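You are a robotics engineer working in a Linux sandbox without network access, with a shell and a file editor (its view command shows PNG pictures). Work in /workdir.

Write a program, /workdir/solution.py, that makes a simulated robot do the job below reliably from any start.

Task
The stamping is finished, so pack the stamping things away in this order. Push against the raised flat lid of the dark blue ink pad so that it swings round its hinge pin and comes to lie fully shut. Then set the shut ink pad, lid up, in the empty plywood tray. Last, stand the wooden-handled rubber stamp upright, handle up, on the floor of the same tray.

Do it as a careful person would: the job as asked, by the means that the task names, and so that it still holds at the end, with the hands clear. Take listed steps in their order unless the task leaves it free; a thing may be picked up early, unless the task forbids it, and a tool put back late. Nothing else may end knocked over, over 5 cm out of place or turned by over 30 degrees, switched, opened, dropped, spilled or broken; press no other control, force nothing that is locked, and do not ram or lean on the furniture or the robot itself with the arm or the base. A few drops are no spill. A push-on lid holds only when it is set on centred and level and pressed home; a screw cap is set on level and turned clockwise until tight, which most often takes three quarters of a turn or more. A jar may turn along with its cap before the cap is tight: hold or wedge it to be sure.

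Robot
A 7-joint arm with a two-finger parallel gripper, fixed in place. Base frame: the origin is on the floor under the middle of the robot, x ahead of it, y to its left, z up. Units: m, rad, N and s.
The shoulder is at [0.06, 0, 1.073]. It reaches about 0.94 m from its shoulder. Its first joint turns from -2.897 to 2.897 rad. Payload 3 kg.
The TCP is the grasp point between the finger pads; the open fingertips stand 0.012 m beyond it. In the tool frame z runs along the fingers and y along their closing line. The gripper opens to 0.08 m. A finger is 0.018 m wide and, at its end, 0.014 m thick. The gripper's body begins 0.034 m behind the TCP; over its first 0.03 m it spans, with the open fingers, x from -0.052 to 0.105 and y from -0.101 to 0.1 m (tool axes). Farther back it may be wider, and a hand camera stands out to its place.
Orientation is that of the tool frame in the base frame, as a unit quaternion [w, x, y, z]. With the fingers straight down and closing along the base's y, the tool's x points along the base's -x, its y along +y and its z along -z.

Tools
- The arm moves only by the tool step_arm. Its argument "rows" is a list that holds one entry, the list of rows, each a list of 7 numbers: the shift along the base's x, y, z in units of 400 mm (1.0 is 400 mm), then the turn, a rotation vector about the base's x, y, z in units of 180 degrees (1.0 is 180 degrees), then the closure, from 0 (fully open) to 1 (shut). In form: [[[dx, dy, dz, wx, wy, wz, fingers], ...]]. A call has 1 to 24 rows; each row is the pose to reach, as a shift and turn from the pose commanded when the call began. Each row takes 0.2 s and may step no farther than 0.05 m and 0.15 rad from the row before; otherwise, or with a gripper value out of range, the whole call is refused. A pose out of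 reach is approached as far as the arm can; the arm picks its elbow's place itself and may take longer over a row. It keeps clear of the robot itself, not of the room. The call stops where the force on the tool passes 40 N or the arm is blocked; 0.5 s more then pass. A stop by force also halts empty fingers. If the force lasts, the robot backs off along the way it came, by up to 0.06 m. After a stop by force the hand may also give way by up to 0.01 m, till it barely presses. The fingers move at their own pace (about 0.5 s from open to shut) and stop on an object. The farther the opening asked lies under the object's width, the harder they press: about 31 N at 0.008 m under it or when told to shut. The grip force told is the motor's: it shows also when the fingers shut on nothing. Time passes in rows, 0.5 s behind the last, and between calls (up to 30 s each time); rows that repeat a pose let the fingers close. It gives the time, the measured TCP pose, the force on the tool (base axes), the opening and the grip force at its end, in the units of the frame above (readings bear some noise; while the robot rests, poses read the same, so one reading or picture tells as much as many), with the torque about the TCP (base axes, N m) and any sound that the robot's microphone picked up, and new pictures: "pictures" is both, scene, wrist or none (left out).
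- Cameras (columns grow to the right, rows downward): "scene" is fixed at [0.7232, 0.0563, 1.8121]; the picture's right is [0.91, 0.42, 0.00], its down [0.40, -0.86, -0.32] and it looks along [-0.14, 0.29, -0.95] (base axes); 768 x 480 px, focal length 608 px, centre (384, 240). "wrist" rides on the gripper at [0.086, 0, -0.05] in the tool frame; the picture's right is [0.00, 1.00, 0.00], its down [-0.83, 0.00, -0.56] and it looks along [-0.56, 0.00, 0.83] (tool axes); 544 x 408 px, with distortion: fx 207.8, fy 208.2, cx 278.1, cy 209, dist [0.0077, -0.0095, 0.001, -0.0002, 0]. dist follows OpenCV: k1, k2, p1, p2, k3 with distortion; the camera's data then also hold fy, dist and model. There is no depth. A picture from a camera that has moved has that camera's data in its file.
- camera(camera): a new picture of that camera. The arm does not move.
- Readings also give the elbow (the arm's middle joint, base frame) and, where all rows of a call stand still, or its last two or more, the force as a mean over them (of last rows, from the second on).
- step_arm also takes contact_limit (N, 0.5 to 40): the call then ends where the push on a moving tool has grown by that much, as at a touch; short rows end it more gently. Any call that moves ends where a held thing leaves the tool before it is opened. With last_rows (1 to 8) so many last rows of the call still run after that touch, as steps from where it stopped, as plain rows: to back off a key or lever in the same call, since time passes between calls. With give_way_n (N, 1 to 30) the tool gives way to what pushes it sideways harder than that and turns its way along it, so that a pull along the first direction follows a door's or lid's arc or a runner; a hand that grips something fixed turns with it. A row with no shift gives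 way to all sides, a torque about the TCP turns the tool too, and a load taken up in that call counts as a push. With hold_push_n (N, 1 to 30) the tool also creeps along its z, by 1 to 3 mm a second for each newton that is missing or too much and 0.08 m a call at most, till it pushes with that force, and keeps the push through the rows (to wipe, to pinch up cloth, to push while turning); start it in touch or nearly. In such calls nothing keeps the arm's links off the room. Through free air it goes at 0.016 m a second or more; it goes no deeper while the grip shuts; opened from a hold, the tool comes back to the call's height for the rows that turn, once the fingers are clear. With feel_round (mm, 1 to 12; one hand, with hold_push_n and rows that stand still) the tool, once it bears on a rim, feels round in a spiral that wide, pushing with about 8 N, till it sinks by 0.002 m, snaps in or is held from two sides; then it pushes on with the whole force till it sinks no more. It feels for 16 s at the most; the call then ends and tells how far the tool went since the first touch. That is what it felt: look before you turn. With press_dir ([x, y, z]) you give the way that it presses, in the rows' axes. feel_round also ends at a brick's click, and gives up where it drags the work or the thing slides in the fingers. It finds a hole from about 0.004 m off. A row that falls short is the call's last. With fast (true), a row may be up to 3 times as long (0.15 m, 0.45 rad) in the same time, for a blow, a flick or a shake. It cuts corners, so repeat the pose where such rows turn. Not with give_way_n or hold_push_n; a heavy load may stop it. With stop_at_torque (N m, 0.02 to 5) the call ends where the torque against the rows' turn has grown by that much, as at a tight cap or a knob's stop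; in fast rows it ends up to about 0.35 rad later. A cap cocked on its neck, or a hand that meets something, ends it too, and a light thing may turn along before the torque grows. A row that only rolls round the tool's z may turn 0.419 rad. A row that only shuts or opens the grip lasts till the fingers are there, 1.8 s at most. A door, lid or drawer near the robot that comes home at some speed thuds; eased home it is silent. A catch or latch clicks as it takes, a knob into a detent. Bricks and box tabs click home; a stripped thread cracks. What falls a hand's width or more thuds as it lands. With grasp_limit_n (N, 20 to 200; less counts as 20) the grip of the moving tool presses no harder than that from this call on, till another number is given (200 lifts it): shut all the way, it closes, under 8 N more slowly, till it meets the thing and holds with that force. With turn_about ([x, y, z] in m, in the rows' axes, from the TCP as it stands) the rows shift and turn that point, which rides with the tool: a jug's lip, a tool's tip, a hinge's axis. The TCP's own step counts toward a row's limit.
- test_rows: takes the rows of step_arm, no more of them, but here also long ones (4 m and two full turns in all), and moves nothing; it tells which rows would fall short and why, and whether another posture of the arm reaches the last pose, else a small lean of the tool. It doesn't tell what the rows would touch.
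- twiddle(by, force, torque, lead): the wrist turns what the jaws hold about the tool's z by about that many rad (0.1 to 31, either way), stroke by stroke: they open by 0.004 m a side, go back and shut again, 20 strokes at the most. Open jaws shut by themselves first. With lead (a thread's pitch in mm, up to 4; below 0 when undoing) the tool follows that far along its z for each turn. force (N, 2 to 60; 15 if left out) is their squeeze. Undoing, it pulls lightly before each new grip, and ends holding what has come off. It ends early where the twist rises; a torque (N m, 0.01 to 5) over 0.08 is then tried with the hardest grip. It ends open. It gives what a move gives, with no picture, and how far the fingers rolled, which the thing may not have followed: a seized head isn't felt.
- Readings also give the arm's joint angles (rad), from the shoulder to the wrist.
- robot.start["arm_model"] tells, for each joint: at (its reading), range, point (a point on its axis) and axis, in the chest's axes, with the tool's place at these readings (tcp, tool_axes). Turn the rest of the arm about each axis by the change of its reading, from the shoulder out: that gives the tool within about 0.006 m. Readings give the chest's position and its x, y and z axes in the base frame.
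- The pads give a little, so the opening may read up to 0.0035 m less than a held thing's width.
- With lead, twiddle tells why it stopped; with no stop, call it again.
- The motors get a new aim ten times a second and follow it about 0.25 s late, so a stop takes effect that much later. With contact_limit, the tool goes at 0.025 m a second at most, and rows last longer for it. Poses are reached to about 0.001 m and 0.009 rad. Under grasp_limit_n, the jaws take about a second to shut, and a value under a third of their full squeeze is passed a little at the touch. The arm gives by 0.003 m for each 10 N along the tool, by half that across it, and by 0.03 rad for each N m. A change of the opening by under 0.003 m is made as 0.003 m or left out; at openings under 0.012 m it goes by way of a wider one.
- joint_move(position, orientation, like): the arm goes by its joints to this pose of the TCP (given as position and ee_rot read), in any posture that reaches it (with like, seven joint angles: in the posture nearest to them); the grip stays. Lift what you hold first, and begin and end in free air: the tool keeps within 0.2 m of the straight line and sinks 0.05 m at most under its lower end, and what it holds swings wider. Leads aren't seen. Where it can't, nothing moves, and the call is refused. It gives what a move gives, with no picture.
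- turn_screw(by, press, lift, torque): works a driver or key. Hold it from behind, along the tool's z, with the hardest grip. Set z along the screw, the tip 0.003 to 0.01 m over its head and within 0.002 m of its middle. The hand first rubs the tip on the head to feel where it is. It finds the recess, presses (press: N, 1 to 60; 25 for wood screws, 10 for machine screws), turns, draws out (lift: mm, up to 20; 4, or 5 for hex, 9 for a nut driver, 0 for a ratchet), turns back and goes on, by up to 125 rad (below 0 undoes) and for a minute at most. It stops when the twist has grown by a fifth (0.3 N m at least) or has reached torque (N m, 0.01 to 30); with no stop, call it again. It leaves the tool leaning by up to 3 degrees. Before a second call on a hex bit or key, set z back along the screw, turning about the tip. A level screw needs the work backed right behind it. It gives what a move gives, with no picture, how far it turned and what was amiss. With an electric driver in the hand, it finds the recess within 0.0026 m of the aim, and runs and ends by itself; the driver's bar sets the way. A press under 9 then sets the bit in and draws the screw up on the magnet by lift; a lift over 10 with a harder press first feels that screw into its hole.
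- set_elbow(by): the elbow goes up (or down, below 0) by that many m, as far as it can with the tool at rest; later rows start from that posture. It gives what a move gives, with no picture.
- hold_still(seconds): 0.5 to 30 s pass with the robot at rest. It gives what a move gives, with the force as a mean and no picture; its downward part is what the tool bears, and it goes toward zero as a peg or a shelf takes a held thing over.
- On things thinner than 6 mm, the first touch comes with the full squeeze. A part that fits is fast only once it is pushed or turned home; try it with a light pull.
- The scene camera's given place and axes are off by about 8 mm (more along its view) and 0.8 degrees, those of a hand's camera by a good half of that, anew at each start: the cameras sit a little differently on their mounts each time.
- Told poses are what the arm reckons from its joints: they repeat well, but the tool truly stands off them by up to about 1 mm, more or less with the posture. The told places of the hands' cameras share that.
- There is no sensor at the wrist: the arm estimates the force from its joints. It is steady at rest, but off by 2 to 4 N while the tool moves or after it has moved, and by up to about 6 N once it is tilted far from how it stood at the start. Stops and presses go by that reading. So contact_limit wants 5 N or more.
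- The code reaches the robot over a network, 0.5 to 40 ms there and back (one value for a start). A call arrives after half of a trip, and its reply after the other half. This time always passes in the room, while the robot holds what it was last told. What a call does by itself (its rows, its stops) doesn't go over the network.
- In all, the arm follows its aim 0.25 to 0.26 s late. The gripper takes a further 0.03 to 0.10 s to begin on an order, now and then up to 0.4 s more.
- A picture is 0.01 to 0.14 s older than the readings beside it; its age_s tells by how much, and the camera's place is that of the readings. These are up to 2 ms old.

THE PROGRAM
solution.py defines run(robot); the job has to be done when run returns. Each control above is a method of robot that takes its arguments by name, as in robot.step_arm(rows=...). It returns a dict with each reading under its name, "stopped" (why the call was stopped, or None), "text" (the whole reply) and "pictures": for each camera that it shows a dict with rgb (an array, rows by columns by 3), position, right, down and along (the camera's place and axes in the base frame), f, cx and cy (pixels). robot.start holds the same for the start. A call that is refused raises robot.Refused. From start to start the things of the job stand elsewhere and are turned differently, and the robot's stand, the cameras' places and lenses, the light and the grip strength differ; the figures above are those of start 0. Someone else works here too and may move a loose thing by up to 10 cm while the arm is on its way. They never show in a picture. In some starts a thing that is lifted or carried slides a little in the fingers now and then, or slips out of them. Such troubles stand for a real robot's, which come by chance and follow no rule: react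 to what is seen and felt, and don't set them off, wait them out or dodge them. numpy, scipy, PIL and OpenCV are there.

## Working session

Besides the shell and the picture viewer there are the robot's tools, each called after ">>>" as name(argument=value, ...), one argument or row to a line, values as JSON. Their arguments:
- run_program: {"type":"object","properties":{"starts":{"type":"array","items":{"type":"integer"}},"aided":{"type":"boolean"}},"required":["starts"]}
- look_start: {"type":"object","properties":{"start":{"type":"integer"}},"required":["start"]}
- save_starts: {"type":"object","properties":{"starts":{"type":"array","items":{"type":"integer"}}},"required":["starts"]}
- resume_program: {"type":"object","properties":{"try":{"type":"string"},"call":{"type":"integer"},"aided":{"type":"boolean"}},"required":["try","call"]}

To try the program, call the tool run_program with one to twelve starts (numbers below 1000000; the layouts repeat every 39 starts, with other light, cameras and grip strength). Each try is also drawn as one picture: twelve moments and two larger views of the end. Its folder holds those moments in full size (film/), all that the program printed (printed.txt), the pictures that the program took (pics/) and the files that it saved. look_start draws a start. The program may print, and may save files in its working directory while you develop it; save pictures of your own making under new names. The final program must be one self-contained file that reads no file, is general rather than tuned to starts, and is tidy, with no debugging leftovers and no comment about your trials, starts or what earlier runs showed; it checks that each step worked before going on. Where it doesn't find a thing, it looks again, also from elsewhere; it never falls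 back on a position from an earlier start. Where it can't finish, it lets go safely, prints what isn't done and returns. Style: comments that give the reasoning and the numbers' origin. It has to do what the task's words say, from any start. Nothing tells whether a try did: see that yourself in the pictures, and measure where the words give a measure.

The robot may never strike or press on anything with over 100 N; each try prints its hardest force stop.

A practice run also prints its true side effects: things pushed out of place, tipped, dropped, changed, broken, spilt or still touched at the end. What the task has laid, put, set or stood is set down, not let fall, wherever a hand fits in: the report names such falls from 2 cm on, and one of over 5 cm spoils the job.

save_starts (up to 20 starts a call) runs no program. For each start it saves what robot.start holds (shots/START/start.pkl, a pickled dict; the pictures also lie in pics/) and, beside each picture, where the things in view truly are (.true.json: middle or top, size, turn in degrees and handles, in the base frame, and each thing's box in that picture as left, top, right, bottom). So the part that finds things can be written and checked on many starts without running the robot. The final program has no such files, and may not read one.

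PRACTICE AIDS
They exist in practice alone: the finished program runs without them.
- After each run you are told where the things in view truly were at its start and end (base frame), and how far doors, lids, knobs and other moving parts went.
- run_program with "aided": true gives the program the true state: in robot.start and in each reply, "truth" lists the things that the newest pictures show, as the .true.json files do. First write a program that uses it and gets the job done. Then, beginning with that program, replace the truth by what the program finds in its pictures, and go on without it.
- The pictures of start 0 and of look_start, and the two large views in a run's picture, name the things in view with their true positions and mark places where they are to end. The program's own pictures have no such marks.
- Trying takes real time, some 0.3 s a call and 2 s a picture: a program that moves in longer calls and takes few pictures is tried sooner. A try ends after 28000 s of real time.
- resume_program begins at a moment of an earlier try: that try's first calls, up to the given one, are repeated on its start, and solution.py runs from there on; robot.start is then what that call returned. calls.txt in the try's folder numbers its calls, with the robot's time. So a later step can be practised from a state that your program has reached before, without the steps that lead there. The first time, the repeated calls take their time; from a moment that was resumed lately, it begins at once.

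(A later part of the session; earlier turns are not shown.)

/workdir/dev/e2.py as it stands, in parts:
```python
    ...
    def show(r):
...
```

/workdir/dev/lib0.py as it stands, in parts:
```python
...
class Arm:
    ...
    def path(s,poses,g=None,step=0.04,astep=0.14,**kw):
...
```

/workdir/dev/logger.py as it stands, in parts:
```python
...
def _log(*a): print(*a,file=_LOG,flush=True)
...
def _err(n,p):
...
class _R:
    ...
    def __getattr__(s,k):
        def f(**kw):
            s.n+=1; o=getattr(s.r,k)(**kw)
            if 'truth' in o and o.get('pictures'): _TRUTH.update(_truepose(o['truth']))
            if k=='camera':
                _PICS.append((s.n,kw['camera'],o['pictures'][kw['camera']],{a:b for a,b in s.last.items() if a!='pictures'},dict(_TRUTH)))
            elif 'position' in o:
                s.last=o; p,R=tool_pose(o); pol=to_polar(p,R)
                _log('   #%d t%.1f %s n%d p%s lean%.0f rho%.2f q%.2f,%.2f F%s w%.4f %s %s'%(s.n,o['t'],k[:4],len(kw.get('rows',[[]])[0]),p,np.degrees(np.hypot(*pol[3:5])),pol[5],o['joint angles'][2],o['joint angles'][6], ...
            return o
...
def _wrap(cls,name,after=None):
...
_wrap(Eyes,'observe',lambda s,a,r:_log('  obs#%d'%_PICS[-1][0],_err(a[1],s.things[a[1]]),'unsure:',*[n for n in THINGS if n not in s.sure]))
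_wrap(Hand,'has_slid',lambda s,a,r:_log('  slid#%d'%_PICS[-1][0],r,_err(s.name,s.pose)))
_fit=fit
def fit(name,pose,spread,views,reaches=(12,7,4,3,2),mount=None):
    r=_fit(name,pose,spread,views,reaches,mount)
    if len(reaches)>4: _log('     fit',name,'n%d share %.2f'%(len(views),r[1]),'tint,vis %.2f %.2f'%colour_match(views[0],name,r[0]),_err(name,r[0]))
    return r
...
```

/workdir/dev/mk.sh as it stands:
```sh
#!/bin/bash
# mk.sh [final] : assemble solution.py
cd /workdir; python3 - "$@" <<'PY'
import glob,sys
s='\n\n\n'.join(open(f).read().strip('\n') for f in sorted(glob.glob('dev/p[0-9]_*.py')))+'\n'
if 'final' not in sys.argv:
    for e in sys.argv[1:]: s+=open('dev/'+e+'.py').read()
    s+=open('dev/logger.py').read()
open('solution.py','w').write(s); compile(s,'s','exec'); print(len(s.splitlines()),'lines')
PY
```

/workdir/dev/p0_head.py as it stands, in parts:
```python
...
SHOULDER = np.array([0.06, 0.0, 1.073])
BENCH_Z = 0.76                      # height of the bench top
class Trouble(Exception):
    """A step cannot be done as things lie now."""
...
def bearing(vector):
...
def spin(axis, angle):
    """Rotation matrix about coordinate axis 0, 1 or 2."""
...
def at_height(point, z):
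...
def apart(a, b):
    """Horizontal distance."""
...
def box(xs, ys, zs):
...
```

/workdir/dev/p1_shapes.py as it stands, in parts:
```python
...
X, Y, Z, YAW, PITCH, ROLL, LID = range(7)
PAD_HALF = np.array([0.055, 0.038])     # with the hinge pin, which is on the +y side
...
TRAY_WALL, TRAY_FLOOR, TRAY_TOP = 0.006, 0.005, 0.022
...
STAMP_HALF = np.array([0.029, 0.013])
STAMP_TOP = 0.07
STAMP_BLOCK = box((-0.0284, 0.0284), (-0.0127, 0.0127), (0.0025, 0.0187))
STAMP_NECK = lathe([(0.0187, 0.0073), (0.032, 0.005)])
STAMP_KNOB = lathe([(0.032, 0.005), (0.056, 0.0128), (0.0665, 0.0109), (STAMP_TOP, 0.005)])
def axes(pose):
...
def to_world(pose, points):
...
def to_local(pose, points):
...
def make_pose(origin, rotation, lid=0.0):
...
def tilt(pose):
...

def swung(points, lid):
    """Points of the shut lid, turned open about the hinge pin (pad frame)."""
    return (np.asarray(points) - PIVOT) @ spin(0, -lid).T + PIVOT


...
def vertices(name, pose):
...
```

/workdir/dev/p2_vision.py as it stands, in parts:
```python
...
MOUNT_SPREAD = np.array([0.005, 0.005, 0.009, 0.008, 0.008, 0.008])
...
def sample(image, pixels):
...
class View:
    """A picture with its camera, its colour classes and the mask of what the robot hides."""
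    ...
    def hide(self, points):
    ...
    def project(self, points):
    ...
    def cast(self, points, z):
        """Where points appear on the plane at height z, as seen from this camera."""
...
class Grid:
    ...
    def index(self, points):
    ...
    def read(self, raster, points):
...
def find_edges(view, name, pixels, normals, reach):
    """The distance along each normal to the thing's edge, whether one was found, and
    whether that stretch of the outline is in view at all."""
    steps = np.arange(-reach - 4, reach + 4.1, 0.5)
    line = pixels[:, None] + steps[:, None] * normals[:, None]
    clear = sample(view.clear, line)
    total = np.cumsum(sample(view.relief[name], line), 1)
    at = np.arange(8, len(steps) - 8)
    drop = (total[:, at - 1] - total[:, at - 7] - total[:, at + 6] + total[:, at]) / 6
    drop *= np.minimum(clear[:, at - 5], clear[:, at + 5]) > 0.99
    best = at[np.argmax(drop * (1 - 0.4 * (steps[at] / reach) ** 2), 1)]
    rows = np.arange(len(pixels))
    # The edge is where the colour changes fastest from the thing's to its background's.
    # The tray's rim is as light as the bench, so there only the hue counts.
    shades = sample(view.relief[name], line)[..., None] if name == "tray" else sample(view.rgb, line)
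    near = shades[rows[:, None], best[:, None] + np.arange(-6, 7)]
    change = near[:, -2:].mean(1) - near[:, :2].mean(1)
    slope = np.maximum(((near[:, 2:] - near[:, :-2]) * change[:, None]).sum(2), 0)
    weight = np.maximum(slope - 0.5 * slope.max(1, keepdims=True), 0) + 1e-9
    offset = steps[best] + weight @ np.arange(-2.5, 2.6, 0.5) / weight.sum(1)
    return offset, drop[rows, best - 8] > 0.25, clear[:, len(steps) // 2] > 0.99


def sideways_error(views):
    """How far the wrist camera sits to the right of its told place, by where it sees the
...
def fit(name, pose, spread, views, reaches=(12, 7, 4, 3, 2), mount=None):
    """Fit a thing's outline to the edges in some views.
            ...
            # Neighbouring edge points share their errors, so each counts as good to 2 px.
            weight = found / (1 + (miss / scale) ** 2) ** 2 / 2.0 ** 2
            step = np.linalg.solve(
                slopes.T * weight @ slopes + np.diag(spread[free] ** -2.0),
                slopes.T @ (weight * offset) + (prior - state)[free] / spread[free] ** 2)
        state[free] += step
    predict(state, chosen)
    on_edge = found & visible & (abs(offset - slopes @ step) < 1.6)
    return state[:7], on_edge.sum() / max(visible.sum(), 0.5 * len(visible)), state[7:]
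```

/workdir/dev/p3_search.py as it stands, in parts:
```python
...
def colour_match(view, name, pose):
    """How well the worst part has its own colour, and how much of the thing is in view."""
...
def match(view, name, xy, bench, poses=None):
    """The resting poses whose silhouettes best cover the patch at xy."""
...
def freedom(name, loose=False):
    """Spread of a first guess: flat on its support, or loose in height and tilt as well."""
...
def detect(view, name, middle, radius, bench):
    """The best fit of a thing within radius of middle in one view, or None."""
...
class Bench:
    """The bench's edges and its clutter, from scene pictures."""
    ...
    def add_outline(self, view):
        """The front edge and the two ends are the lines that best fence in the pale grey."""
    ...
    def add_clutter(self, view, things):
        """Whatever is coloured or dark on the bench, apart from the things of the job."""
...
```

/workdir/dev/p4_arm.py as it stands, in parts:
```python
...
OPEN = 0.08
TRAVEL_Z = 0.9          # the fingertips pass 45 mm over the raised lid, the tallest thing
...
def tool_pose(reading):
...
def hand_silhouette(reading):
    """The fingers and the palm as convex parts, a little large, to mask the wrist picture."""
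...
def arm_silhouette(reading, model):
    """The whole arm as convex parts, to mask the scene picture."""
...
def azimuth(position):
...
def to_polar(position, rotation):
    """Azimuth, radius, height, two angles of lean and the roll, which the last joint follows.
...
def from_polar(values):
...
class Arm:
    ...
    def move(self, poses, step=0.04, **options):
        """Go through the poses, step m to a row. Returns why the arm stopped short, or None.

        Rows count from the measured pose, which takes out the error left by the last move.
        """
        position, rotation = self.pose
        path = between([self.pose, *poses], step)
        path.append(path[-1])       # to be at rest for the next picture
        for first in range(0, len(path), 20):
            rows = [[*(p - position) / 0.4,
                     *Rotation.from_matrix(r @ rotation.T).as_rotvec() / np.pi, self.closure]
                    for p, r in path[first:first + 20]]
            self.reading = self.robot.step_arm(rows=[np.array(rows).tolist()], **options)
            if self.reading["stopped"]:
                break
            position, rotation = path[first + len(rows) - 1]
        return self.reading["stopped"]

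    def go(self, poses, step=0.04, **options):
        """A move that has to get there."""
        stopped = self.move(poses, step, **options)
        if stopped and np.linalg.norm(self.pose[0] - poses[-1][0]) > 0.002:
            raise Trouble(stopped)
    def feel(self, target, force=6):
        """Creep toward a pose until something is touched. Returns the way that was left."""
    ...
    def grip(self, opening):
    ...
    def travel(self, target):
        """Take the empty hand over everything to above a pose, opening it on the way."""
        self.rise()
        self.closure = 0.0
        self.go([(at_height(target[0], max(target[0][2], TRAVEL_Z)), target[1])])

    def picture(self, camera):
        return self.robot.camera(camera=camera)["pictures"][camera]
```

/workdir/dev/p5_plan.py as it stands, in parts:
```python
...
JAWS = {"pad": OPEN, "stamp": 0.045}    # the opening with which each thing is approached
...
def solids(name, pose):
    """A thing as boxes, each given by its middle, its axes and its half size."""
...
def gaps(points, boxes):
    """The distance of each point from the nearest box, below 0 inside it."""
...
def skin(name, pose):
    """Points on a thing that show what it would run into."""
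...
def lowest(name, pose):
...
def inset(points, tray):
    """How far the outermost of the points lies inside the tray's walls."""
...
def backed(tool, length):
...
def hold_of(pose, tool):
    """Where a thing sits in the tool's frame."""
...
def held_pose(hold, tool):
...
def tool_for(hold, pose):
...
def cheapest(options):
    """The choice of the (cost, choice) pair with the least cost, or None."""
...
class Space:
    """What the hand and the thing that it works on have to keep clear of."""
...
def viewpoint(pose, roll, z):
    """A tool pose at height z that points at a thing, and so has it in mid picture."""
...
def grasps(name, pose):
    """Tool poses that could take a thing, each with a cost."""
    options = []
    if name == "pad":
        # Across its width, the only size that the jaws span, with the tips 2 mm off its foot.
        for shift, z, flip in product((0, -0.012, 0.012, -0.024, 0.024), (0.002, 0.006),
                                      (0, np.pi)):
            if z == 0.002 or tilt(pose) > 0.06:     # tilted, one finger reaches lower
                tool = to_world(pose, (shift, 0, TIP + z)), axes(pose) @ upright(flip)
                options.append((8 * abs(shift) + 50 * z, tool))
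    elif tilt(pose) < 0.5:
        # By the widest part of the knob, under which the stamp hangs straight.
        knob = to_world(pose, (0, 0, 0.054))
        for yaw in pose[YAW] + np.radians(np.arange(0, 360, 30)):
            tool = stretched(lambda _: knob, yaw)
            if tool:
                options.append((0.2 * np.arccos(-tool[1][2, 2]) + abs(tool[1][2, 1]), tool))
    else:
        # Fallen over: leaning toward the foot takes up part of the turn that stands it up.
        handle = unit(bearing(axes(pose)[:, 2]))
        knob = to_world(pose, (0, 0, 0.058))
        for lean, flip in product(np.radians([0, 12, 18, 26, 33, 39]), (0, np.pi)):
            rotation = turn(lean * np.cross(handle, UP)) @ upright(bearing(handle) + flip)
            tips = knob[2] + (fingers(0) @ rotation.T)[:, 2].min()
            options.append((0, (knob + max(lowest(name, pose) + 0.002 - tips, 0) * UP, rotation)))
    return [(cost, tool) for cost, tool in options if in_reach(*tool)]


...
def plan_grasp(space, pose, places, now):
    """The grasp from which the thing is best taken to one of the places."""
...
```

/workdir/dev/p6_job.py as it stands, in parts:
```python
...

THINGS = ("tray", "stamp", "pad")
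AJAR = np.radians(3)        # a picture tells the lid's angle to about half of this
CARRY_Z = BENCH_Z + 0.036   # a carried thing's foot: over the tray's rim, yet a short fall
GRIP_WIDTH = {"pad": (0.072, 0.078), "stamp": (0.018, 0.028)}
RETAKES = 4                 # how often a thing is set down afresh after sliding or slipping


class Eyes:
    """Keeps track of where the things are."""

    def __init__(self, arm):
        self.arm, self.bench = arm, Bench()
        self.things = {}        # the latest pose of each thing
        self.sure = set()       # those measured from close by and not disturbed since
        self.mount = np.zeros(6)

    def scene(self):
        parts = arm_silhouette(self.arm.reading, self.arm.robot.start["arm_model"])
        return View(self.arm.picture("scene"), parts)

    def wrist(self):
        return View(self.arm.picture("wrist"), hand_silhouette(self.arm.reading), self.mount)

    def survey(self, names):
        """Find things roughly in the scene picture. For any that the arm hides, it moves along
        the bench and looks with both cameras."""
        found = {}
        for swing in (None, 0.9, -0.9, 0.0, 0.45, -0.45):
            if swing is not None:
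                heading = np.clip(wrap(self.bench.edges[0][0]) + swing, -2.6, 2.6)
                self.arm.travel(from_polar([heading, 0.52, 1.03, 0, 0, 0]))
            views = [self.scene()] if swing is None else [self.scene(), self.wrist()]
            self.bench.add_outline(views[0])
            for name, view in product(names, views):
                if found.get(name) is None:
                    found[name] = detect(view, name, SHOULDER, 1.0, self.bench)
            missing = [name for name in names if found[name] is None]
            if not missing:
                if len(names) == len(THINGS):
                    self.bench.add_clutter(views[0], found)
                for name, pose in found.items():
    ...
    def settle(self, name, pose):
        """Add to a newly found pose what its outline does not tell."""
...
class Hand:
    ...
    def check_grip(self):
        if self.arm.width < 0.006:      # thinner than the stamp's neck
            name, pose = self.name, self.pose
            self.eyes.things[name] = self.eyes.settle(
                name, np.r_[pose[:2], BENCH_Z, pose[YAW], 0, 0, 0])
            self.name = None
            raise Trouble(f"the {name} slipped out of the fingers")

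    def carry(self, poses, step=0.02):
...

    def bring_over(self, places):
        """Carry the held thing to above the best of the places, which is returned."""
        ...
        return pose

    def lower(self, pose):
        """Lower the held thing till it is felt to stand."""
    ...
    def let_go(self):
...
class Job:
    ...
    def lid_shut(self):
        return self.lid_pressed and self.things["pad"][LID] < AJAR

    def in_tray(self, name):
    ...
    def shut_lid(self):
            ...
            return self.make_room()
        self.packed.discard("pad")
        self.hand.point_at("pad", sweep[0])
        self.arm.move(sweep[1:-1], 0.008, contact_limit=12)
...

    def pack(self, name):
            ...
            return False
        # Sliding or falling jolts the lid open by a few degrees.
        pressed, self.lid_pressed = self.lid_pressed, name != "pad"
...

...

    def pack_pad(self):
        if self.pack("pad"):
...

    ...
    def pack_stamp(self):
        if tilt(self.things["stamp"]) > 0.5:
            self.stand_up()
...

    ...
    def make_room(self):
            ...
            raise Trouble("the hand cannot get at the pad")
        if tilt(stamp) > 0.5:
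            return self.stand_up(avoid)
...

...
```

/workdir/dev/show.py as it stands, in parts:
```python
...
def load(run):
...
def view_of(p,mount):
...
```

View /workdir/z.png

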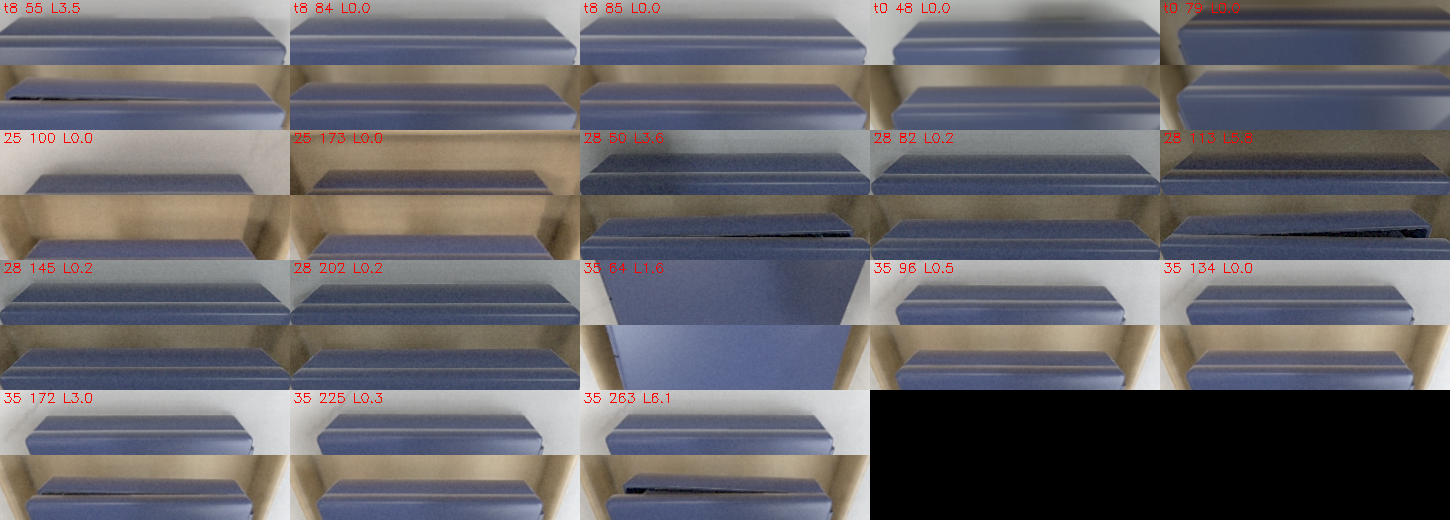

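```bash
cd /workdir; cat >> dev/p2_vision.py <<'EOF'


def lid_gapes(view, pad):
    """Whether a dark wedge shows between the lid and the base, at the end nearer the camera."""
    end = np.copysign(PAD_HALF[0], to_local(pad, view.position)[0])
    seam = view.project(to_world(pad, box((end,), np.linspace(-0.03, -0.018, 25), (0.012,))))
    across = seam[:, None] + np.outer(np.arange(-14, 15), (0, 1))
    light = np.log(sample(view.rgb.mean(2), across) + 8)
    valleys = cv2.morphologyEx(cv2.blur(light, (1, 5)), cv2.MORPH_BLACKHAT, np.ones((1, 13)))
    return np.median(valleys.max(1))
EOF
cat > dev/t_gap.py <<'EOF'
import sys
exec(open('/workdir/dev/show.py').read().split("if __name__")[0])
R_=[]
for d in sorted(glob.glob('runs/'+(sys.argv[1] if len(sys.argv)>1 else '00[5-6]')+'_*')):
    P,m=load(d[5:]); ks=sorted(P); hold=None
    for k in ks:
        p=P[k]
        if p[1]!='wrist': continue
        if not .072<p[3]['width']<.078: hold=None; continue
        tr=p[4]['pad']; tool=tool_pose(p[3]); v=view_of(p,m)
        if hold is None:
            t=tr.copy(); t[4]=0; t[2]=round((t[2]-.76)/.005)*.005+.76; hold=hold_of(t,tool)
        R_.append((round(np.degrees(tr[6]),1),round(float(lid_gapes(v,held_pose(hold,tool))),2),round(tool[0][2],2),d[-2:],k))
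for z in (True,False):
    print('hover' if z else 'down',[(a,b) for a,b,c,*_ in sorted(R_) if (c>.8)==z])
EOF
python3 dev/t_gap.py | sed 's/np.float64//g'
```

```text
hover [((0.0), 0.14), ((0.0), 0.16), ((0.0), 0.17), ((0.0), 0.18), ((0.0), 0.21), ((0.0), 0.26), ((0.0), 0.36), ((0.2), 0.39), ((0.2), 0.46), ((0.2), 0.46), ((0.3), 0.25), ((0.5), 0.27), ((1.6), 0.27), ((3.0), 0.97), ((3.5), 1.28), ((3.6), 1.58), ((5.8), 1.41), ((6.1), 1.43)]
down [((0.0), 0.14), ((-0.0), 0.16), ((0.0), 0.19), ((-0.0), 0.2), ((0.0), 0.22), ((0.0), 0.4), ((0.0), 0.44), ((0.0), 0.46), ((0.0), 0.46), ((0.0), 0.47), ((-0.0), 0.48), ((-0.0), 0.58), ((-0.0), 0.64), ((0.1), 0.5), ((0.1), 0.51), ((0.1), 0.55), ((0.1), 0.58), ((0.1), 0.61), ((0.2), 0.17), ((0.2), 0.2), ((0.2), 0.57), ((0.2), 0.63), ((0.3), 0.56), ((0.5), 0.21)]
```

```bash
cd /workdir; python3 - <<'EOF'
p='dev/p2_vision.py'; s=open(p).read()
s=s.replace('''    return np.median(valleys.max(1))
''','''    return np.median(valleys.max(1)) > 0.75     # half as light; the shut seam is only faint
''')
s=s.replace("max(visible.sum(), 0.5 * len(visible))","max(visible.sum(), 0.25 * len(visible))")
s=s.replace('''    shades = sample(view.relief[name], line)[..., None] if name == "tray" else sample(view.rgb, line)
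''','''    shades = np.atleast_3d(sample(view.relief[name] if name == "tray" else view.rgb, line))
''')
open(p,'w').write(s)

p='dev/p1_shapes.py'; s=open(p).read()
s=s.replace('''STAMP_TOP = 0.07
''','''STAMP_TOP = 0.07
FALLEN = 0.7                            # the tilt from which the stamp counts as fallen over
''')
open(p,'w').write(s)

p='dev/p5_plan.py'; s=open(p).read()
s=s.replace("elif tilt(pose) < 0.5:","elif tilt(pose) < FALLEN:")
open(p,'w').write(s)

p='dev/p4_arm.py'; s=open(p).read()
s=s.replace('''            if self.reading["stopped"]:
                break
            position, rotation = path[first + len(rows) - 1]
        return self.reading["stopped"]
''','''            position, rotation = path[first + len(rows) - 1]
            if self.reading["stopped"]:
                return self.reading["stopped"]
            if np.linalg.norm(self.pose[0] - position) > 0.012:
                return "the arm fell short"
        return None
''')
s=s.replace('''        self.go([(at_height(target[0], max(target[0][2], TRAVEL_Z)), target[1])])

    def picture(self, camera):
        return self.robot.camera(camera=camera)["pictures"][camera]''','''        self.go([(at_height(target[0], max(target[0][2], TRAVEL_Z)), target[1])])
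        # Swinging round leaves the elbow behind, lower and nearer its joints' stops each time.
        if abs(self.reading["joint angles"][2]) > 0.6:
            self.reading = self.robot.set_elbow(by=0.2)

    def picture(self, camera):
        reply = self.robot.camera(camera=camera)
        self.reading = {**self.reading, **reply}
        return reply["pictures"][camera]''')
open(p,'w').write(s)

p='dev/p6_job.py'; s=open(p).read()
a=s.index('THINGS = ('); b=s.index('    def bring_over(self, places):')
s=s[:a]+'''THINGS = ("tray", "stamp", "pad")
AJAR = np.radians(3)        # a picture tells the lid's angle to about half of this
CARRY_Z = BENCH_Z + 0.036   # a carried thing's foot: over the tray's rim, yet a short fall
GRIP_WIDTH = {"pad": (0.072, 0.078), "stamp": (0.018, 0.028)}
RETAKES = 4                 # how often a thing is set down afresh after sliding or slipping
DOUBTS = 5                  # how often a passing glance may call off a step
WIDE = (20, 16, 12, 8, 5, 3, 2, 2)      # search widths in px, for a fit from a rough guess


class Eyes:
    """Keeps track of where the things are."""

    def __init__(self, arm):
        self.arm, self.bench = arm, Bench()
        self.things = {}        # the latest pose of each thing
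        self.sure = set()       # those measured from close by and not disturbed since
        self.mount = np.zeros(6)
        self.doubts = DOUBTS

    def scene(self):
        picture, arm = self.arm.picture("scene"), self.arm
        return View(picture, arm.pose[0], arm_silhouette(arm.reading, arm.robot.start["arm_model"]))

    def wrist(self):
        picture, arm = self.arm.picture("wrist"), self.arm
        return View(picture, arm.pose[0], hand_silhouette(arm.reading), self.mount)

    def survey(self, names):
        """Find things roughly in the scene picture. For any that the arm hides, it swings to
        either side of that picture's middle and looks with both cameras."""
        found, views = {}, [self.scene()]
        middle = views[0].cast(views[0].position + views[0].axes[None, :, 2], BENCH_Z)[0]
        heading = bearing(middle - SHOULDER[:2])
        side = np.copysign(1, azimuth(self.arm.pose[0]) - heading)
        for swing in (0.9, 0.45, 0.0, -0.45, -0.9, None):
            self.bench.add_outline(views[0])
            for name, view in product(names, views):
                if found.get(name) is None:
                    found[name] = detect(view, name, SHOULDER, 1.0, self.bench)
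            missing = [name for name in names if found[name] is None]
            if not missing:
                break
            if swing is None:
                raise Trouble("cannot find the " + " or the ".join(missing))
            self.arm.travel(from_polar([heading + side * swing, 0.52, 1.03, 0, 0, 0]))
            views = [self.scene(), self.wrist()]
        if len(names) == len(THINGS):
            self.bench.add_clutter(views[0], found)
        for name, pose in found.items():
            self.things[name] = self.rest(name, self.align(name, pose))

    def align(self, name, pose):
        """Of the two ways round in which a thing looks alike, the one it was last seen in."""
        old = self.things.get(name, pose)
        if pose[LID] < 0.3 and tilt(pose) < FALLEN and np.cos(pose[YAW] - old[YAW]) < 0:
            return make_pose(pose[:3], axes(pose) @ spin(2, np.pi), pose[LID])
        return pose

    def rest(self, name, pose):
        """The pose brought to rest on the bench or on the tray's floor, whichever is under it."""
        pose = pose.copy()
        if tilt(pose) < FALLEN:
            pose[PITCH] = pose[ROLL] = 0
        inside = name != "tray" and inset(pose[None, :3], self.things["tray"]) > 0
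        pose[Z] += BENCH_Z + TRAY_FLOOR * inside - lowest(name, pose)
        return pose

    def locate(self, view, name):
        """A thing's pose if it is where it was, or within a shove of that; else None."""
        def measure(guess):
            pose, share, _ = fit(name, guess, freedom(name), [view])
            tint, visible = colour_match(view, name, pose)
            return pose, share * (tint > 0.45 and visible > 0.25)

        pose, share = measure(self.things[name])
        moved = None if share > 0.85 else detect(view, name, self.things[name], 0.2, self.bench)
        if moved is not None:
            moved, moved_share = measure(self.rest(name, self.align(name, moved)))
            if moved_share > share + 0.1:
                return moved
        return pose if share > 0.35 else None

    def observe(self, view, focus):
        """Measure the thing in focus anew, and notice if one of its neighbours has been moved."""
        for name, old in list(self.things.items()):
            if name == focus:
                self.sure.discard(name)
            elif apart(old, view.position) > 0.25 or colour_match(view, name, old)[1] < 0.9:
                continue
            pose = self.locate(view, name)
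            if pose is None:
                self.sure.discard(name)
            elif name == focus:
                self.things[name] = pose
                self.sure.add(name)
            elif apart(pose, old) > 0.02:       # slanting views are good to about half of that
                self.things[name] = pose
                self.sure.discard(name)

    def look(self, name):
        """Measure a thing from above, searching for it if it is not there."""
        for _ in range(4):
            expected = self.things[name] = self.rest(name, self.things[name])
            roll = np.clip(to_polar(*self.arm.pose)[5], -3.1, 1.5)
            self.arm.travel(viewpoint(expected, roll, TRAVEL_Z + 0.03 * (name == "tray")))
            view = self.wrist()
            self.observe(view, name)
            if name not in self.sure:
                self.survey([name])
            elif apart(self.things[name], expected) < 0.04:
                if name != "tray" and self.may_be_propped(view, name):
                    self.measure_askew(name)
                return
        raise Trouble(f"cannot get a good look at the {name}")

    def doubt(self, what):
        """Call off a step for what a glance showed, so that everything is measured afresh.

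        A glance can be wrong, and then it would be wrong each time; hence the limit.
        """
        self.doubts -= 1
        if self.doubts >= 0:
            raise Trouble(f"{what} is no longer where it was")

    def last_look(self, name):
        """Make sure, just before touching a thing, that nothing was moved meanwhile."""
        before = dict(self.things)
        self.observe(self.wrist(), name)
        old, new = before[name], self.things[name]
        if len(self.sure) < len(THINGS) or apart(new, old) > 0.012 or not same_way(new, old):
            self.doubt("something")
            self.things.update(before)
            self.sure.update(THINGS)

    def walk_round(self, name):
        """Views of a thing from three sides, the first and the last opposite each other."""
        rolls = (0.8, -0.8, -2.35) if to_polar(*self.arm.pose)[5] > -0.8 else (-2.35, -0.8, 0.8)
        views = []
        for roll, z in zip(rolls, (TRAVEL_Z, TRAVEL_Z + 0.05, TRAVEL_Z)):
            self.arm.travel(viewpoint(self.things[name], roll, z))
            views.append(self.wrist())
        return views

    def may_be_propped(self, view, name):
        """Whether a thing seems to lie across another, or close to one and not quite flat."""
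        pose = self.things[name]
        others = solids("tray", self.things["tray"])[1:]
        if name == "stamp":
            others += solids("pad", self.things["pad"])
        gap = gaps(skin(name, pose), others).min()
        return gap < -0.002 or gap < 0.02 and fit(name, pose, freedom(name), [view], (2,))[1] < 0.7

    def measure_askew(self, name):
        """Fit height and tilt as well, for a thing that may have fallen onto something."""
        views = self.walk_round(name)
        starts = [self.things[name]]
        for view in views:
            starts += [self.rest(name, self.align(name, pose))
                       for pose in match(view, name, self.things[name][:2], self.bench)[:2]]
        options = []
        for start, loose in product(starts, (False, True)):
            pose, share, _ = fit(name, start, freedom(name, loose), views, WIDE)
            options.append((0.08 * loose - share, pose))    # more freedom always fits a bit better
        self.things[name] = cheapest(options)

    def calibrate(self):
        """Fit the wrist camera's mounting error to views of the pad from three sides.

        The jaws clear the pad by only 2 mm a side, which is less than that error.
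        """
        for _ in range(3):
            views, guess = self.walk_round("pad"), self.things["pad"].copy()
            # The error shifts the pad one way in one view and the other way in the opposite.
            guess[:2] = np.mean([match(view, "pad", guess[:2], self.bench, [guess])[0][:2]
                                 for view in views[::2]], 0)
            mount, spread, sideways = np.zeros(6), MOUNT_SPREAD.copy(), sideways_error(views)
            if sideways is not None:
                mount[0], spread[0] = sideways, 0
            pose, share, mount = fit("pad", guess, np.r_[freedom("pad"), spread], views, WIDE,
                                     mount)
            if share > 0.75:
                self.mount, self.things["pad"] = mount, pose
                self.sure.add("pad")
                return
            self.arm.travel(from_polar([azimuth(guess), 0.5, 1.03, 0, 0, 0]))
            self.survey(["pad"])
        raise Trouble("the wrist camera's pictures of the pad do not agree")


class Hand:
    """Takes, carries and sets down a thing, and notices when it slips out."""

    def __init__(self, arm, eyes):
        self.arm, self.eyes = arm, eyes
        self.name = None        # what is held,
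        self.hold = None        # where it sits in the fingers,
        self.source = None      # and where it was taken from

    @property
    def pose(self):
        return held_pose(self.hold, self.arm.pose)

    def space(self, name):
        return Space(self.eyes.bench, self.eyes.things, name)

    def point_at(self, name, tool):
        """Bring the shut fingertips to a pose close to a thing, to push it from there."""
        self.arm.travel(tool)
        self.eyes.last_look(name)
        self.arm.grip(0)
        self.eyes.sure.discard(name)
        self.arm.go([tool], 0.01, contact_limit=8)

    def take(self, name, places):
        """Grip a thing so that it can be taken to one of the places, if there is such a grip."""
        things = self.eyes.things
        tool = plan_grasp(self.space(name), things[name], places, self.arm.pose)
        if tool is None:
            return False
        hold = hold_of(things[name], tool)
        self.arm.travel(backed(tool, 0.035))
        self.eyes.last_look(name)
        self.arm.go([backed(tool, 0.035)], 0.01, contact_limit=8)
        self.eyes.last_look(name)
        self.eyes.sure.discard(name)
        if JAWS[name] < OPEN:
            self.arm.grip(JAWS[name])
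        self.straddle(name, tool_for(hold, things[name]))
        self.arm.grip(0)
        low, high = GRIP_WIDTH[name]
        if not low < self.arm.width < high:
            self.arm.grip(JAWS[name])
            raise Trouble(f"the fingers missed the {name}")
        self.name, self.hold, self.source = name, hold, things[name]
        return True

    def straddle(self, name, tool):
        """Bring the open fingers down round a thing; if one lands on it, try a little aside."""
        for aside in (0, 0.002, -0.002, 0.004, -0.004):
            shifted = tool[0] + aside * tool[1][:, 1], tool[1]
            self.arm.go([backed(shifted, 0.022)], 0.01)
            if self.arm.feel(shifted) < 0.004:
                return
            self.arm.go([backed(shifted, 0.022)], 0.01)
        raise Trouble(f"the fingers met something on their way round the {name}")

    def check_grip(self):
        if self.arm.width < 0.006:      # thinner than the stamp's neck
            name, self.name = self.name, None
            self.eyes.things[name] = self.eyes.rest(name, self.pose)
            raise Trouble(f"the {name} slipped out of the fingers")

    def carry(self, poses, step=0.02):
        try:
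            self.arm.go(poses, step)
        finally:
            self.check_grip()

'''+s[b:]
s=s.replace('''        name, pose = self.name, self.pose
        self.arm.grip(max(JAWS[name], 0.06))
        if tilt(pose) < 0.7:
            pose = self.eyes.settle(name, np.r_[pose[:2], BENCH_Z, pose[YAW], 0, 0, 0])
        self.eyes.things[name], self.name = pose, None
''','''        name, self.name = self.name, None
        self.eyes.things[name] = self.eyes.rest(name, self.pose)
        self.arm.grip(max(JAWS[name], 0.06))
''')
s=s.replace('''        return self.lid_pressed and self.things["pad"][LID] < AJAR
''','''        return self.lid_pressed and self.things["pad"][LID] < 3 * AJAR
''')
s=s.replace('''        self.packed.discard("pad")
        self.hand.point_at''','''        if self.things["pad"][LID] > AJAR:      # the pad is to be set in the tray once it is shut
            self.packed.discard("pad")
        self.hand.point_at''')
a=s.index('        # Sliding or falling jolts'); b=s.index('    def pack_pad(self):')
s=s[:a]+'''        if name == "pad":       # sliding in the fingers lifts the lid, so it is pressed again
            self.lid_pressed = False
        pose = self.hand.bring_over(places)
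        view = self.eyes.wrist()
        if name == "pad" and self.retakes > 0 and lid_gapes(view, self.hand.pose):
            self.retakes -= 1
            raise Trouble("the lid has come ajar in the fingers")
        self.hand.lower(self.aim_afresh(view, pose))
        self.hand.let_go()
        self.packed.add(name)
        self.eyes.sure.discard("tray")
        return True

    def aim_afresh(self, view, pose):
        """The place in the tray, checked and corrected by a last look from over it."""
        old = self.things["tray"]
        view.hide(vertices(self.hand.name, self.hand.pose))
        # The tray's ends may be out of view, so the fit is kept close to the last measurement.
        tray, share, _ = fit("tray", old, freedom("tray") / 10, [view], (7, 4, 2))
        if share < 0.45 or apart(tray, old) > 0.006:
            self.eyes.sure.discard("tray")
            self.eyes.doubt("the tray")
            return pose
        return np.r_[to_world(tray, to_local(old, pose[:3])),
                     pose[YAW] + tray[YAW] - old[YAW], 0, 0, 0]

'''+s[b:]
s=s.replace('tilt(self.things["stamp"]) > 0.5','tilt(self.things["stamp"]) > FALLEN').replace('tilt(stamp) > 0.5','tilt(stamp) > FALLEN')
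open(p,'w').write(s)

p='dev/p1_shapes.py'; s=open(p).read()
s=s.replace('''def swung(points, lid):''','''def same_way(a, b):
    return Rotation.from_matrix(axes(a).T @ axes(b)).magnitude() < 0.15


def swung(points, lid):''')
open(p,'w').write(s)

p='dev/logger.py'; s=open(p).read()
s=s.replace('''_wrap(Hand,'has_slid',lambda s,a,r:_log('  slid#%d'%_PICS[-1][0],r,_err(s.name,s.pose)))
''','''_gapes=lid_gapes
def lid_gapes(v,p):
    r=_gapes(v,p); _log('  gapes#%d'%_PICS[-1][0],r,_err('pad',p)); return r
_wrap(Hand,'straddle')
''')
s=s.replace("{a:b for a,b in s.last.items() if a!='pictures'},dict(_TRUTH)))","{a:b for a,b in {**s.last,**o}.items() if a!='pictures'},dict(_TRUTH)))\n                if s.n==1: _log('camera keys',list(o))")
s=s.replace("if len(reaches)>4: _log","if len(reaches)>4 or len(reaches)==3: _log")
open(p,'w').write(s)
EOF
cat > dev/t_aim.py <<'EOF'
import sys
exec(open('/workdir/dev/show.py').read().split("if __name__")[0])
for d in sorted(glob.glob('runs/'+(sys.argv[1] if len(sys.argv)>1 else '00[5-6]')+'_*')):
    P,m=load(d[5:])
    for k in sorted(P):
        p=P[k]; w=p[3]['width']
        if p[1]!='wrist' or not .01<w<.078 or .03<w<.07 or 'tray' not in p[4]: continue
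        n='pad' if w>.05 else 'stamp'; tr=p[4][n].copy(); tr[4]=0; tray=p[4]['tray']
        if tr[2]<.785 or inset(tr[None,:3],tray)<0: continue
        v=view_of(p,m); v.hide(vertices(n,tr)); o=[]
        for dx,dy,da in ((0,0,0),(.002,.002,.01),(0,.01,0),(0,-.01,0),(0,0,.15),(.03,.005,0),(-.03,0.005,0),(.06,0,0),(-.06,0,0),(.03,.03,0)):
            old=np.r_[to_world(tray,(dx,dy,0)),tray[3]+da,0,0,0]
            t,sh,_=fit('tray',old,freedom('tray')/10,[v],(7,4,2)); o.append('%.2f/%.0f'%(sh,apart(t,old)*1e3))
        print(d[-2:],k,n,*o)
EOF
python3 dev/t_aim.py; cat dev/t_scene.py | head -22
```

```text
t8 55 pad 0.70/1 0.68/3 0.00/0 0.00/0 0.15/1 0.00/0 0.00/0 0.24/1 0.76/1 0.00/0
t8 84 pad 0.72/1 0.75/3 0.00/0 0.00/0 0.15/1 0.00/0 0.00/0 0.25/1 0.82/0 0.00/0
t8 85 pad 0.72/1 0.75/3 0.00/0 0.00/0 0.17/1 0.00/0 0.00/0 0.24/1 0.80/1 0.00/0
t0 48 pad 0.83/1 0.83/2 0.50/1 0.51/1 0.63/1 0.12/2 0.29/2 0.25/1 0.45/0 0.00/0
t0 79 pad 0.68/1 0.68/2 0.38/1 0.45/1 0.04/0 0.19/2 0.15/2 0.19/1 0.42/0 0.00/0
t0 103 stamp 0.75/2 0.74/0 0.22/1 0.22/2 0.13/2 0.45/3 0.56/3 0.36/1 0.64/2 0.00/0
25 100 pad 0.89/2 0.87/1 0.54/1 0.51/1 0.06/0 0.09/1 0.17/2 0.25/0 0.38/2 0.00/0
25 173 pad 0.88/2 0.87/1 0.53/1 0.50/1 0.06/0 0.08/2 0.17/2 0.28/0 0.41/2 0.00/0
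25 196 stamp 0.98/2 0.98/0 0.98/8 0.06/0 0.06/1 0.77/4 0.96/3 0.53/1 0.53/1 0.00/0
28 50 pad 0.97/0 0.97/3 0.54/0 0.51/0 0.04/0 0.04/1 0.07/1 0.20/0 0.62/1 0.00/0
28 82 pad 0.97/0 0.97/3 0.53/0 0.51/0 0.05/1 0.05/2 0.12/1 0.21/1 0.62/0 0.00/0
28 113 pad 0.96/0 0.96/3 0.53/0 0.50/0 0.96/1 0.05/1 0.12/1 0.22/1 0.65/0 0.00/0
28 145 pad 0.82/0 0.81/3 0.55/0 0.52/0 0.81/0 0.04/1 0.07/1 0.11/0 0.65/0 0.00/0
28 202 pad 0.92/1 0.92/3 0.53/0 0.52/0 0.04/1 0.05/1 0.10/1 0.20/1 0.62/0 0.00/0
28 235 stamp 1.00/1 0.94/2 0.05/0 0.05/0 1.00/1 0.87/5 0.95/5 0.86/1 0.94/0 0.01/0
35 64 pad 0.91/2 0.91/5 0.49/2 0.61/2 0.11/1 0.32/3 0.83/6 0.45/1 0.88/1 0.00/0
35 96 pad 0.92/1 0.51/1 0.00/0 0.00/0 0.12/0 0.48/4 0.38/4 0.90/1 0.33/0 0.00/0
35 134 pad 0.82/1 0.44/1 0.00/0 0.00/0 0.12/0 0.44/4 0.43/4 0.79/1 0.29/1 0.00/0
35 172 pad 0.71/1 0.43/1 0.00/0 0.00/0 0.12/0 0.45/4 0.43/3 0.67/1 0.25/1 0.00/0
35 225 pad 0.76/1 0.48/1 0.00/0 0.00/0 0.14/0 0.45/4 0.37/3 0.73/1 0.27/1 0.00/0
35 263 pad 0.68/1 0.43/1 0.00/0 0.00/0 0.10/0 0.47/4 0.45/4 0.71/1 0.25/1 0.00/0
exec(open('/workdir/dev/mod.py').read())
import json,time
ims=[]
for i in map(int,sys.argv[1:]) if sys.argv[1:] else range(40):
    s=pickle.load(open(f'shots/{i}/start.pkl','rb')); T=truepose(json.load(open(f'shots/{i}/pics/000_scene.true.json'))['things'])
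    t0=time.time()
    v=View(s['pictures']['scene'],arm_silhouette(s,s['arm_model'])); b=Bench(); b.add_outline(v)
    found={};o=''
    for n in('pad','stamp','tray'):
        p=detect(v,n,SHOULDER,1.1,b)
        if p is None: o+=' %s NONE'%n; continue
        found[n]=p; d=p-T[n]; dy=wrap(d[3]) if n=='pad' else wrap(2*d[3])/2
        o+=' | %s %3.0f %3.0f y%3.0f %s q%.2f %.2f %.2f'%(n,d[0]*1e3,d[1]*1e3,np.degrees(dy),'l%.0f'%np.degrees(p[6]) if n=='pad' else 'LYING' if tilt(p)>.1 else '',fit(n,p,freedom(n),[v],(2,))[1],*colour_match(v,n,p))
    b.add_clutter(v,found)
    print(i,o,'%.1fs'%(time.time()-t0))
    im=draw(v,found.items())
    for lev,col in((b.depth(b.grid.points)>0,(0,0,255)),(b.busy>.5,(255,0,255))):
        for c in cv2.findContours(lev.astype(np.uint8),cv2.RETR_LIST,cv2.CHAIN_APPROX_SIMPLE)[0]:
            P=np.c_[b.grid.corner+c[:,0]*b.grid.cell,np.full(len(c),BENCH_Z)]; cv2.polylines(im,[v.project(P).astype(np.int32)],True,col,2)
    cv2.putText(im,str(i),(10,30),0,1,(0,0,255),2); ims.append(cv2.resize(im,(384,240),interpolation=cv2.INTER_AREA))
while len(ims)%5: ims.append(ims[0]*0)
cv2.imwrite('z.png',np.vstack([np.hstack(ims[k:k+5]) for k in range(0,len(ims),5)]))
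```

```bash
cd /workdir; sed -i 's/if share < 0.45 or apart(tray, old) > 0.006:/if share < 0.55 or apart(tray, old) > 0.006:/' dev/p6_job.py; python3 - <<'EOF'
p='/workdir/dev/p6_job.py'; s=open(p).read()
s=s.replace('''        self.packed.add(name)
        self.eyes.sure.discard("tray")
''','''        self.packed.add(name)
        self.eyes.sure -= {"tray", "pad"}
''')
open(p,'w').write(s)
EOF
sed -i "s/View(s\['pictures'\]\['scene'\],arm_sil/View(s['pictures']['scene'],np.zeros(3),arm_sil/" dev/t_scene.py; python3 dev/t_scene.py | awk '{print}' | python3 -c "
import sys,re
for l in sys.stdin:
    m=re.findall(r'\| (\w+) +(-?\d+) +(-?\d+) y *(-?\d+)',l)
    if 'NONE' in l or 'LYING' in l or any(abs(int(a))>35 or abs(int(b))>35 or abs(int(c))>8 for _,a,b,c in m): print(l.strip())
"; dev/mk.sh; python3 -m pyflakes solution.py 2>/dev/null | head
```

```text
12  | pad -11  -9 y -1 l106 q1.00 0.93 1.00 stamp NONE | tray -11  -0 y -0  q0.94 0.81 0.77 1.0s
25  | pad  -6 -25 y -2 l103 q0.76 0.88 1.00 | stamp  -0 -26 y  4  q0.93 0.72 1.00 tray NONE 1.0s
36  | pad  -2   0 y  1 l105 q0.98 0.91 1.00 | stamp  -4   2 y  9  q0.96 0.58 1.00 | tray  -9  -2 y  1  q1.00 0.98 1.00 1.0s
1685 lines
```

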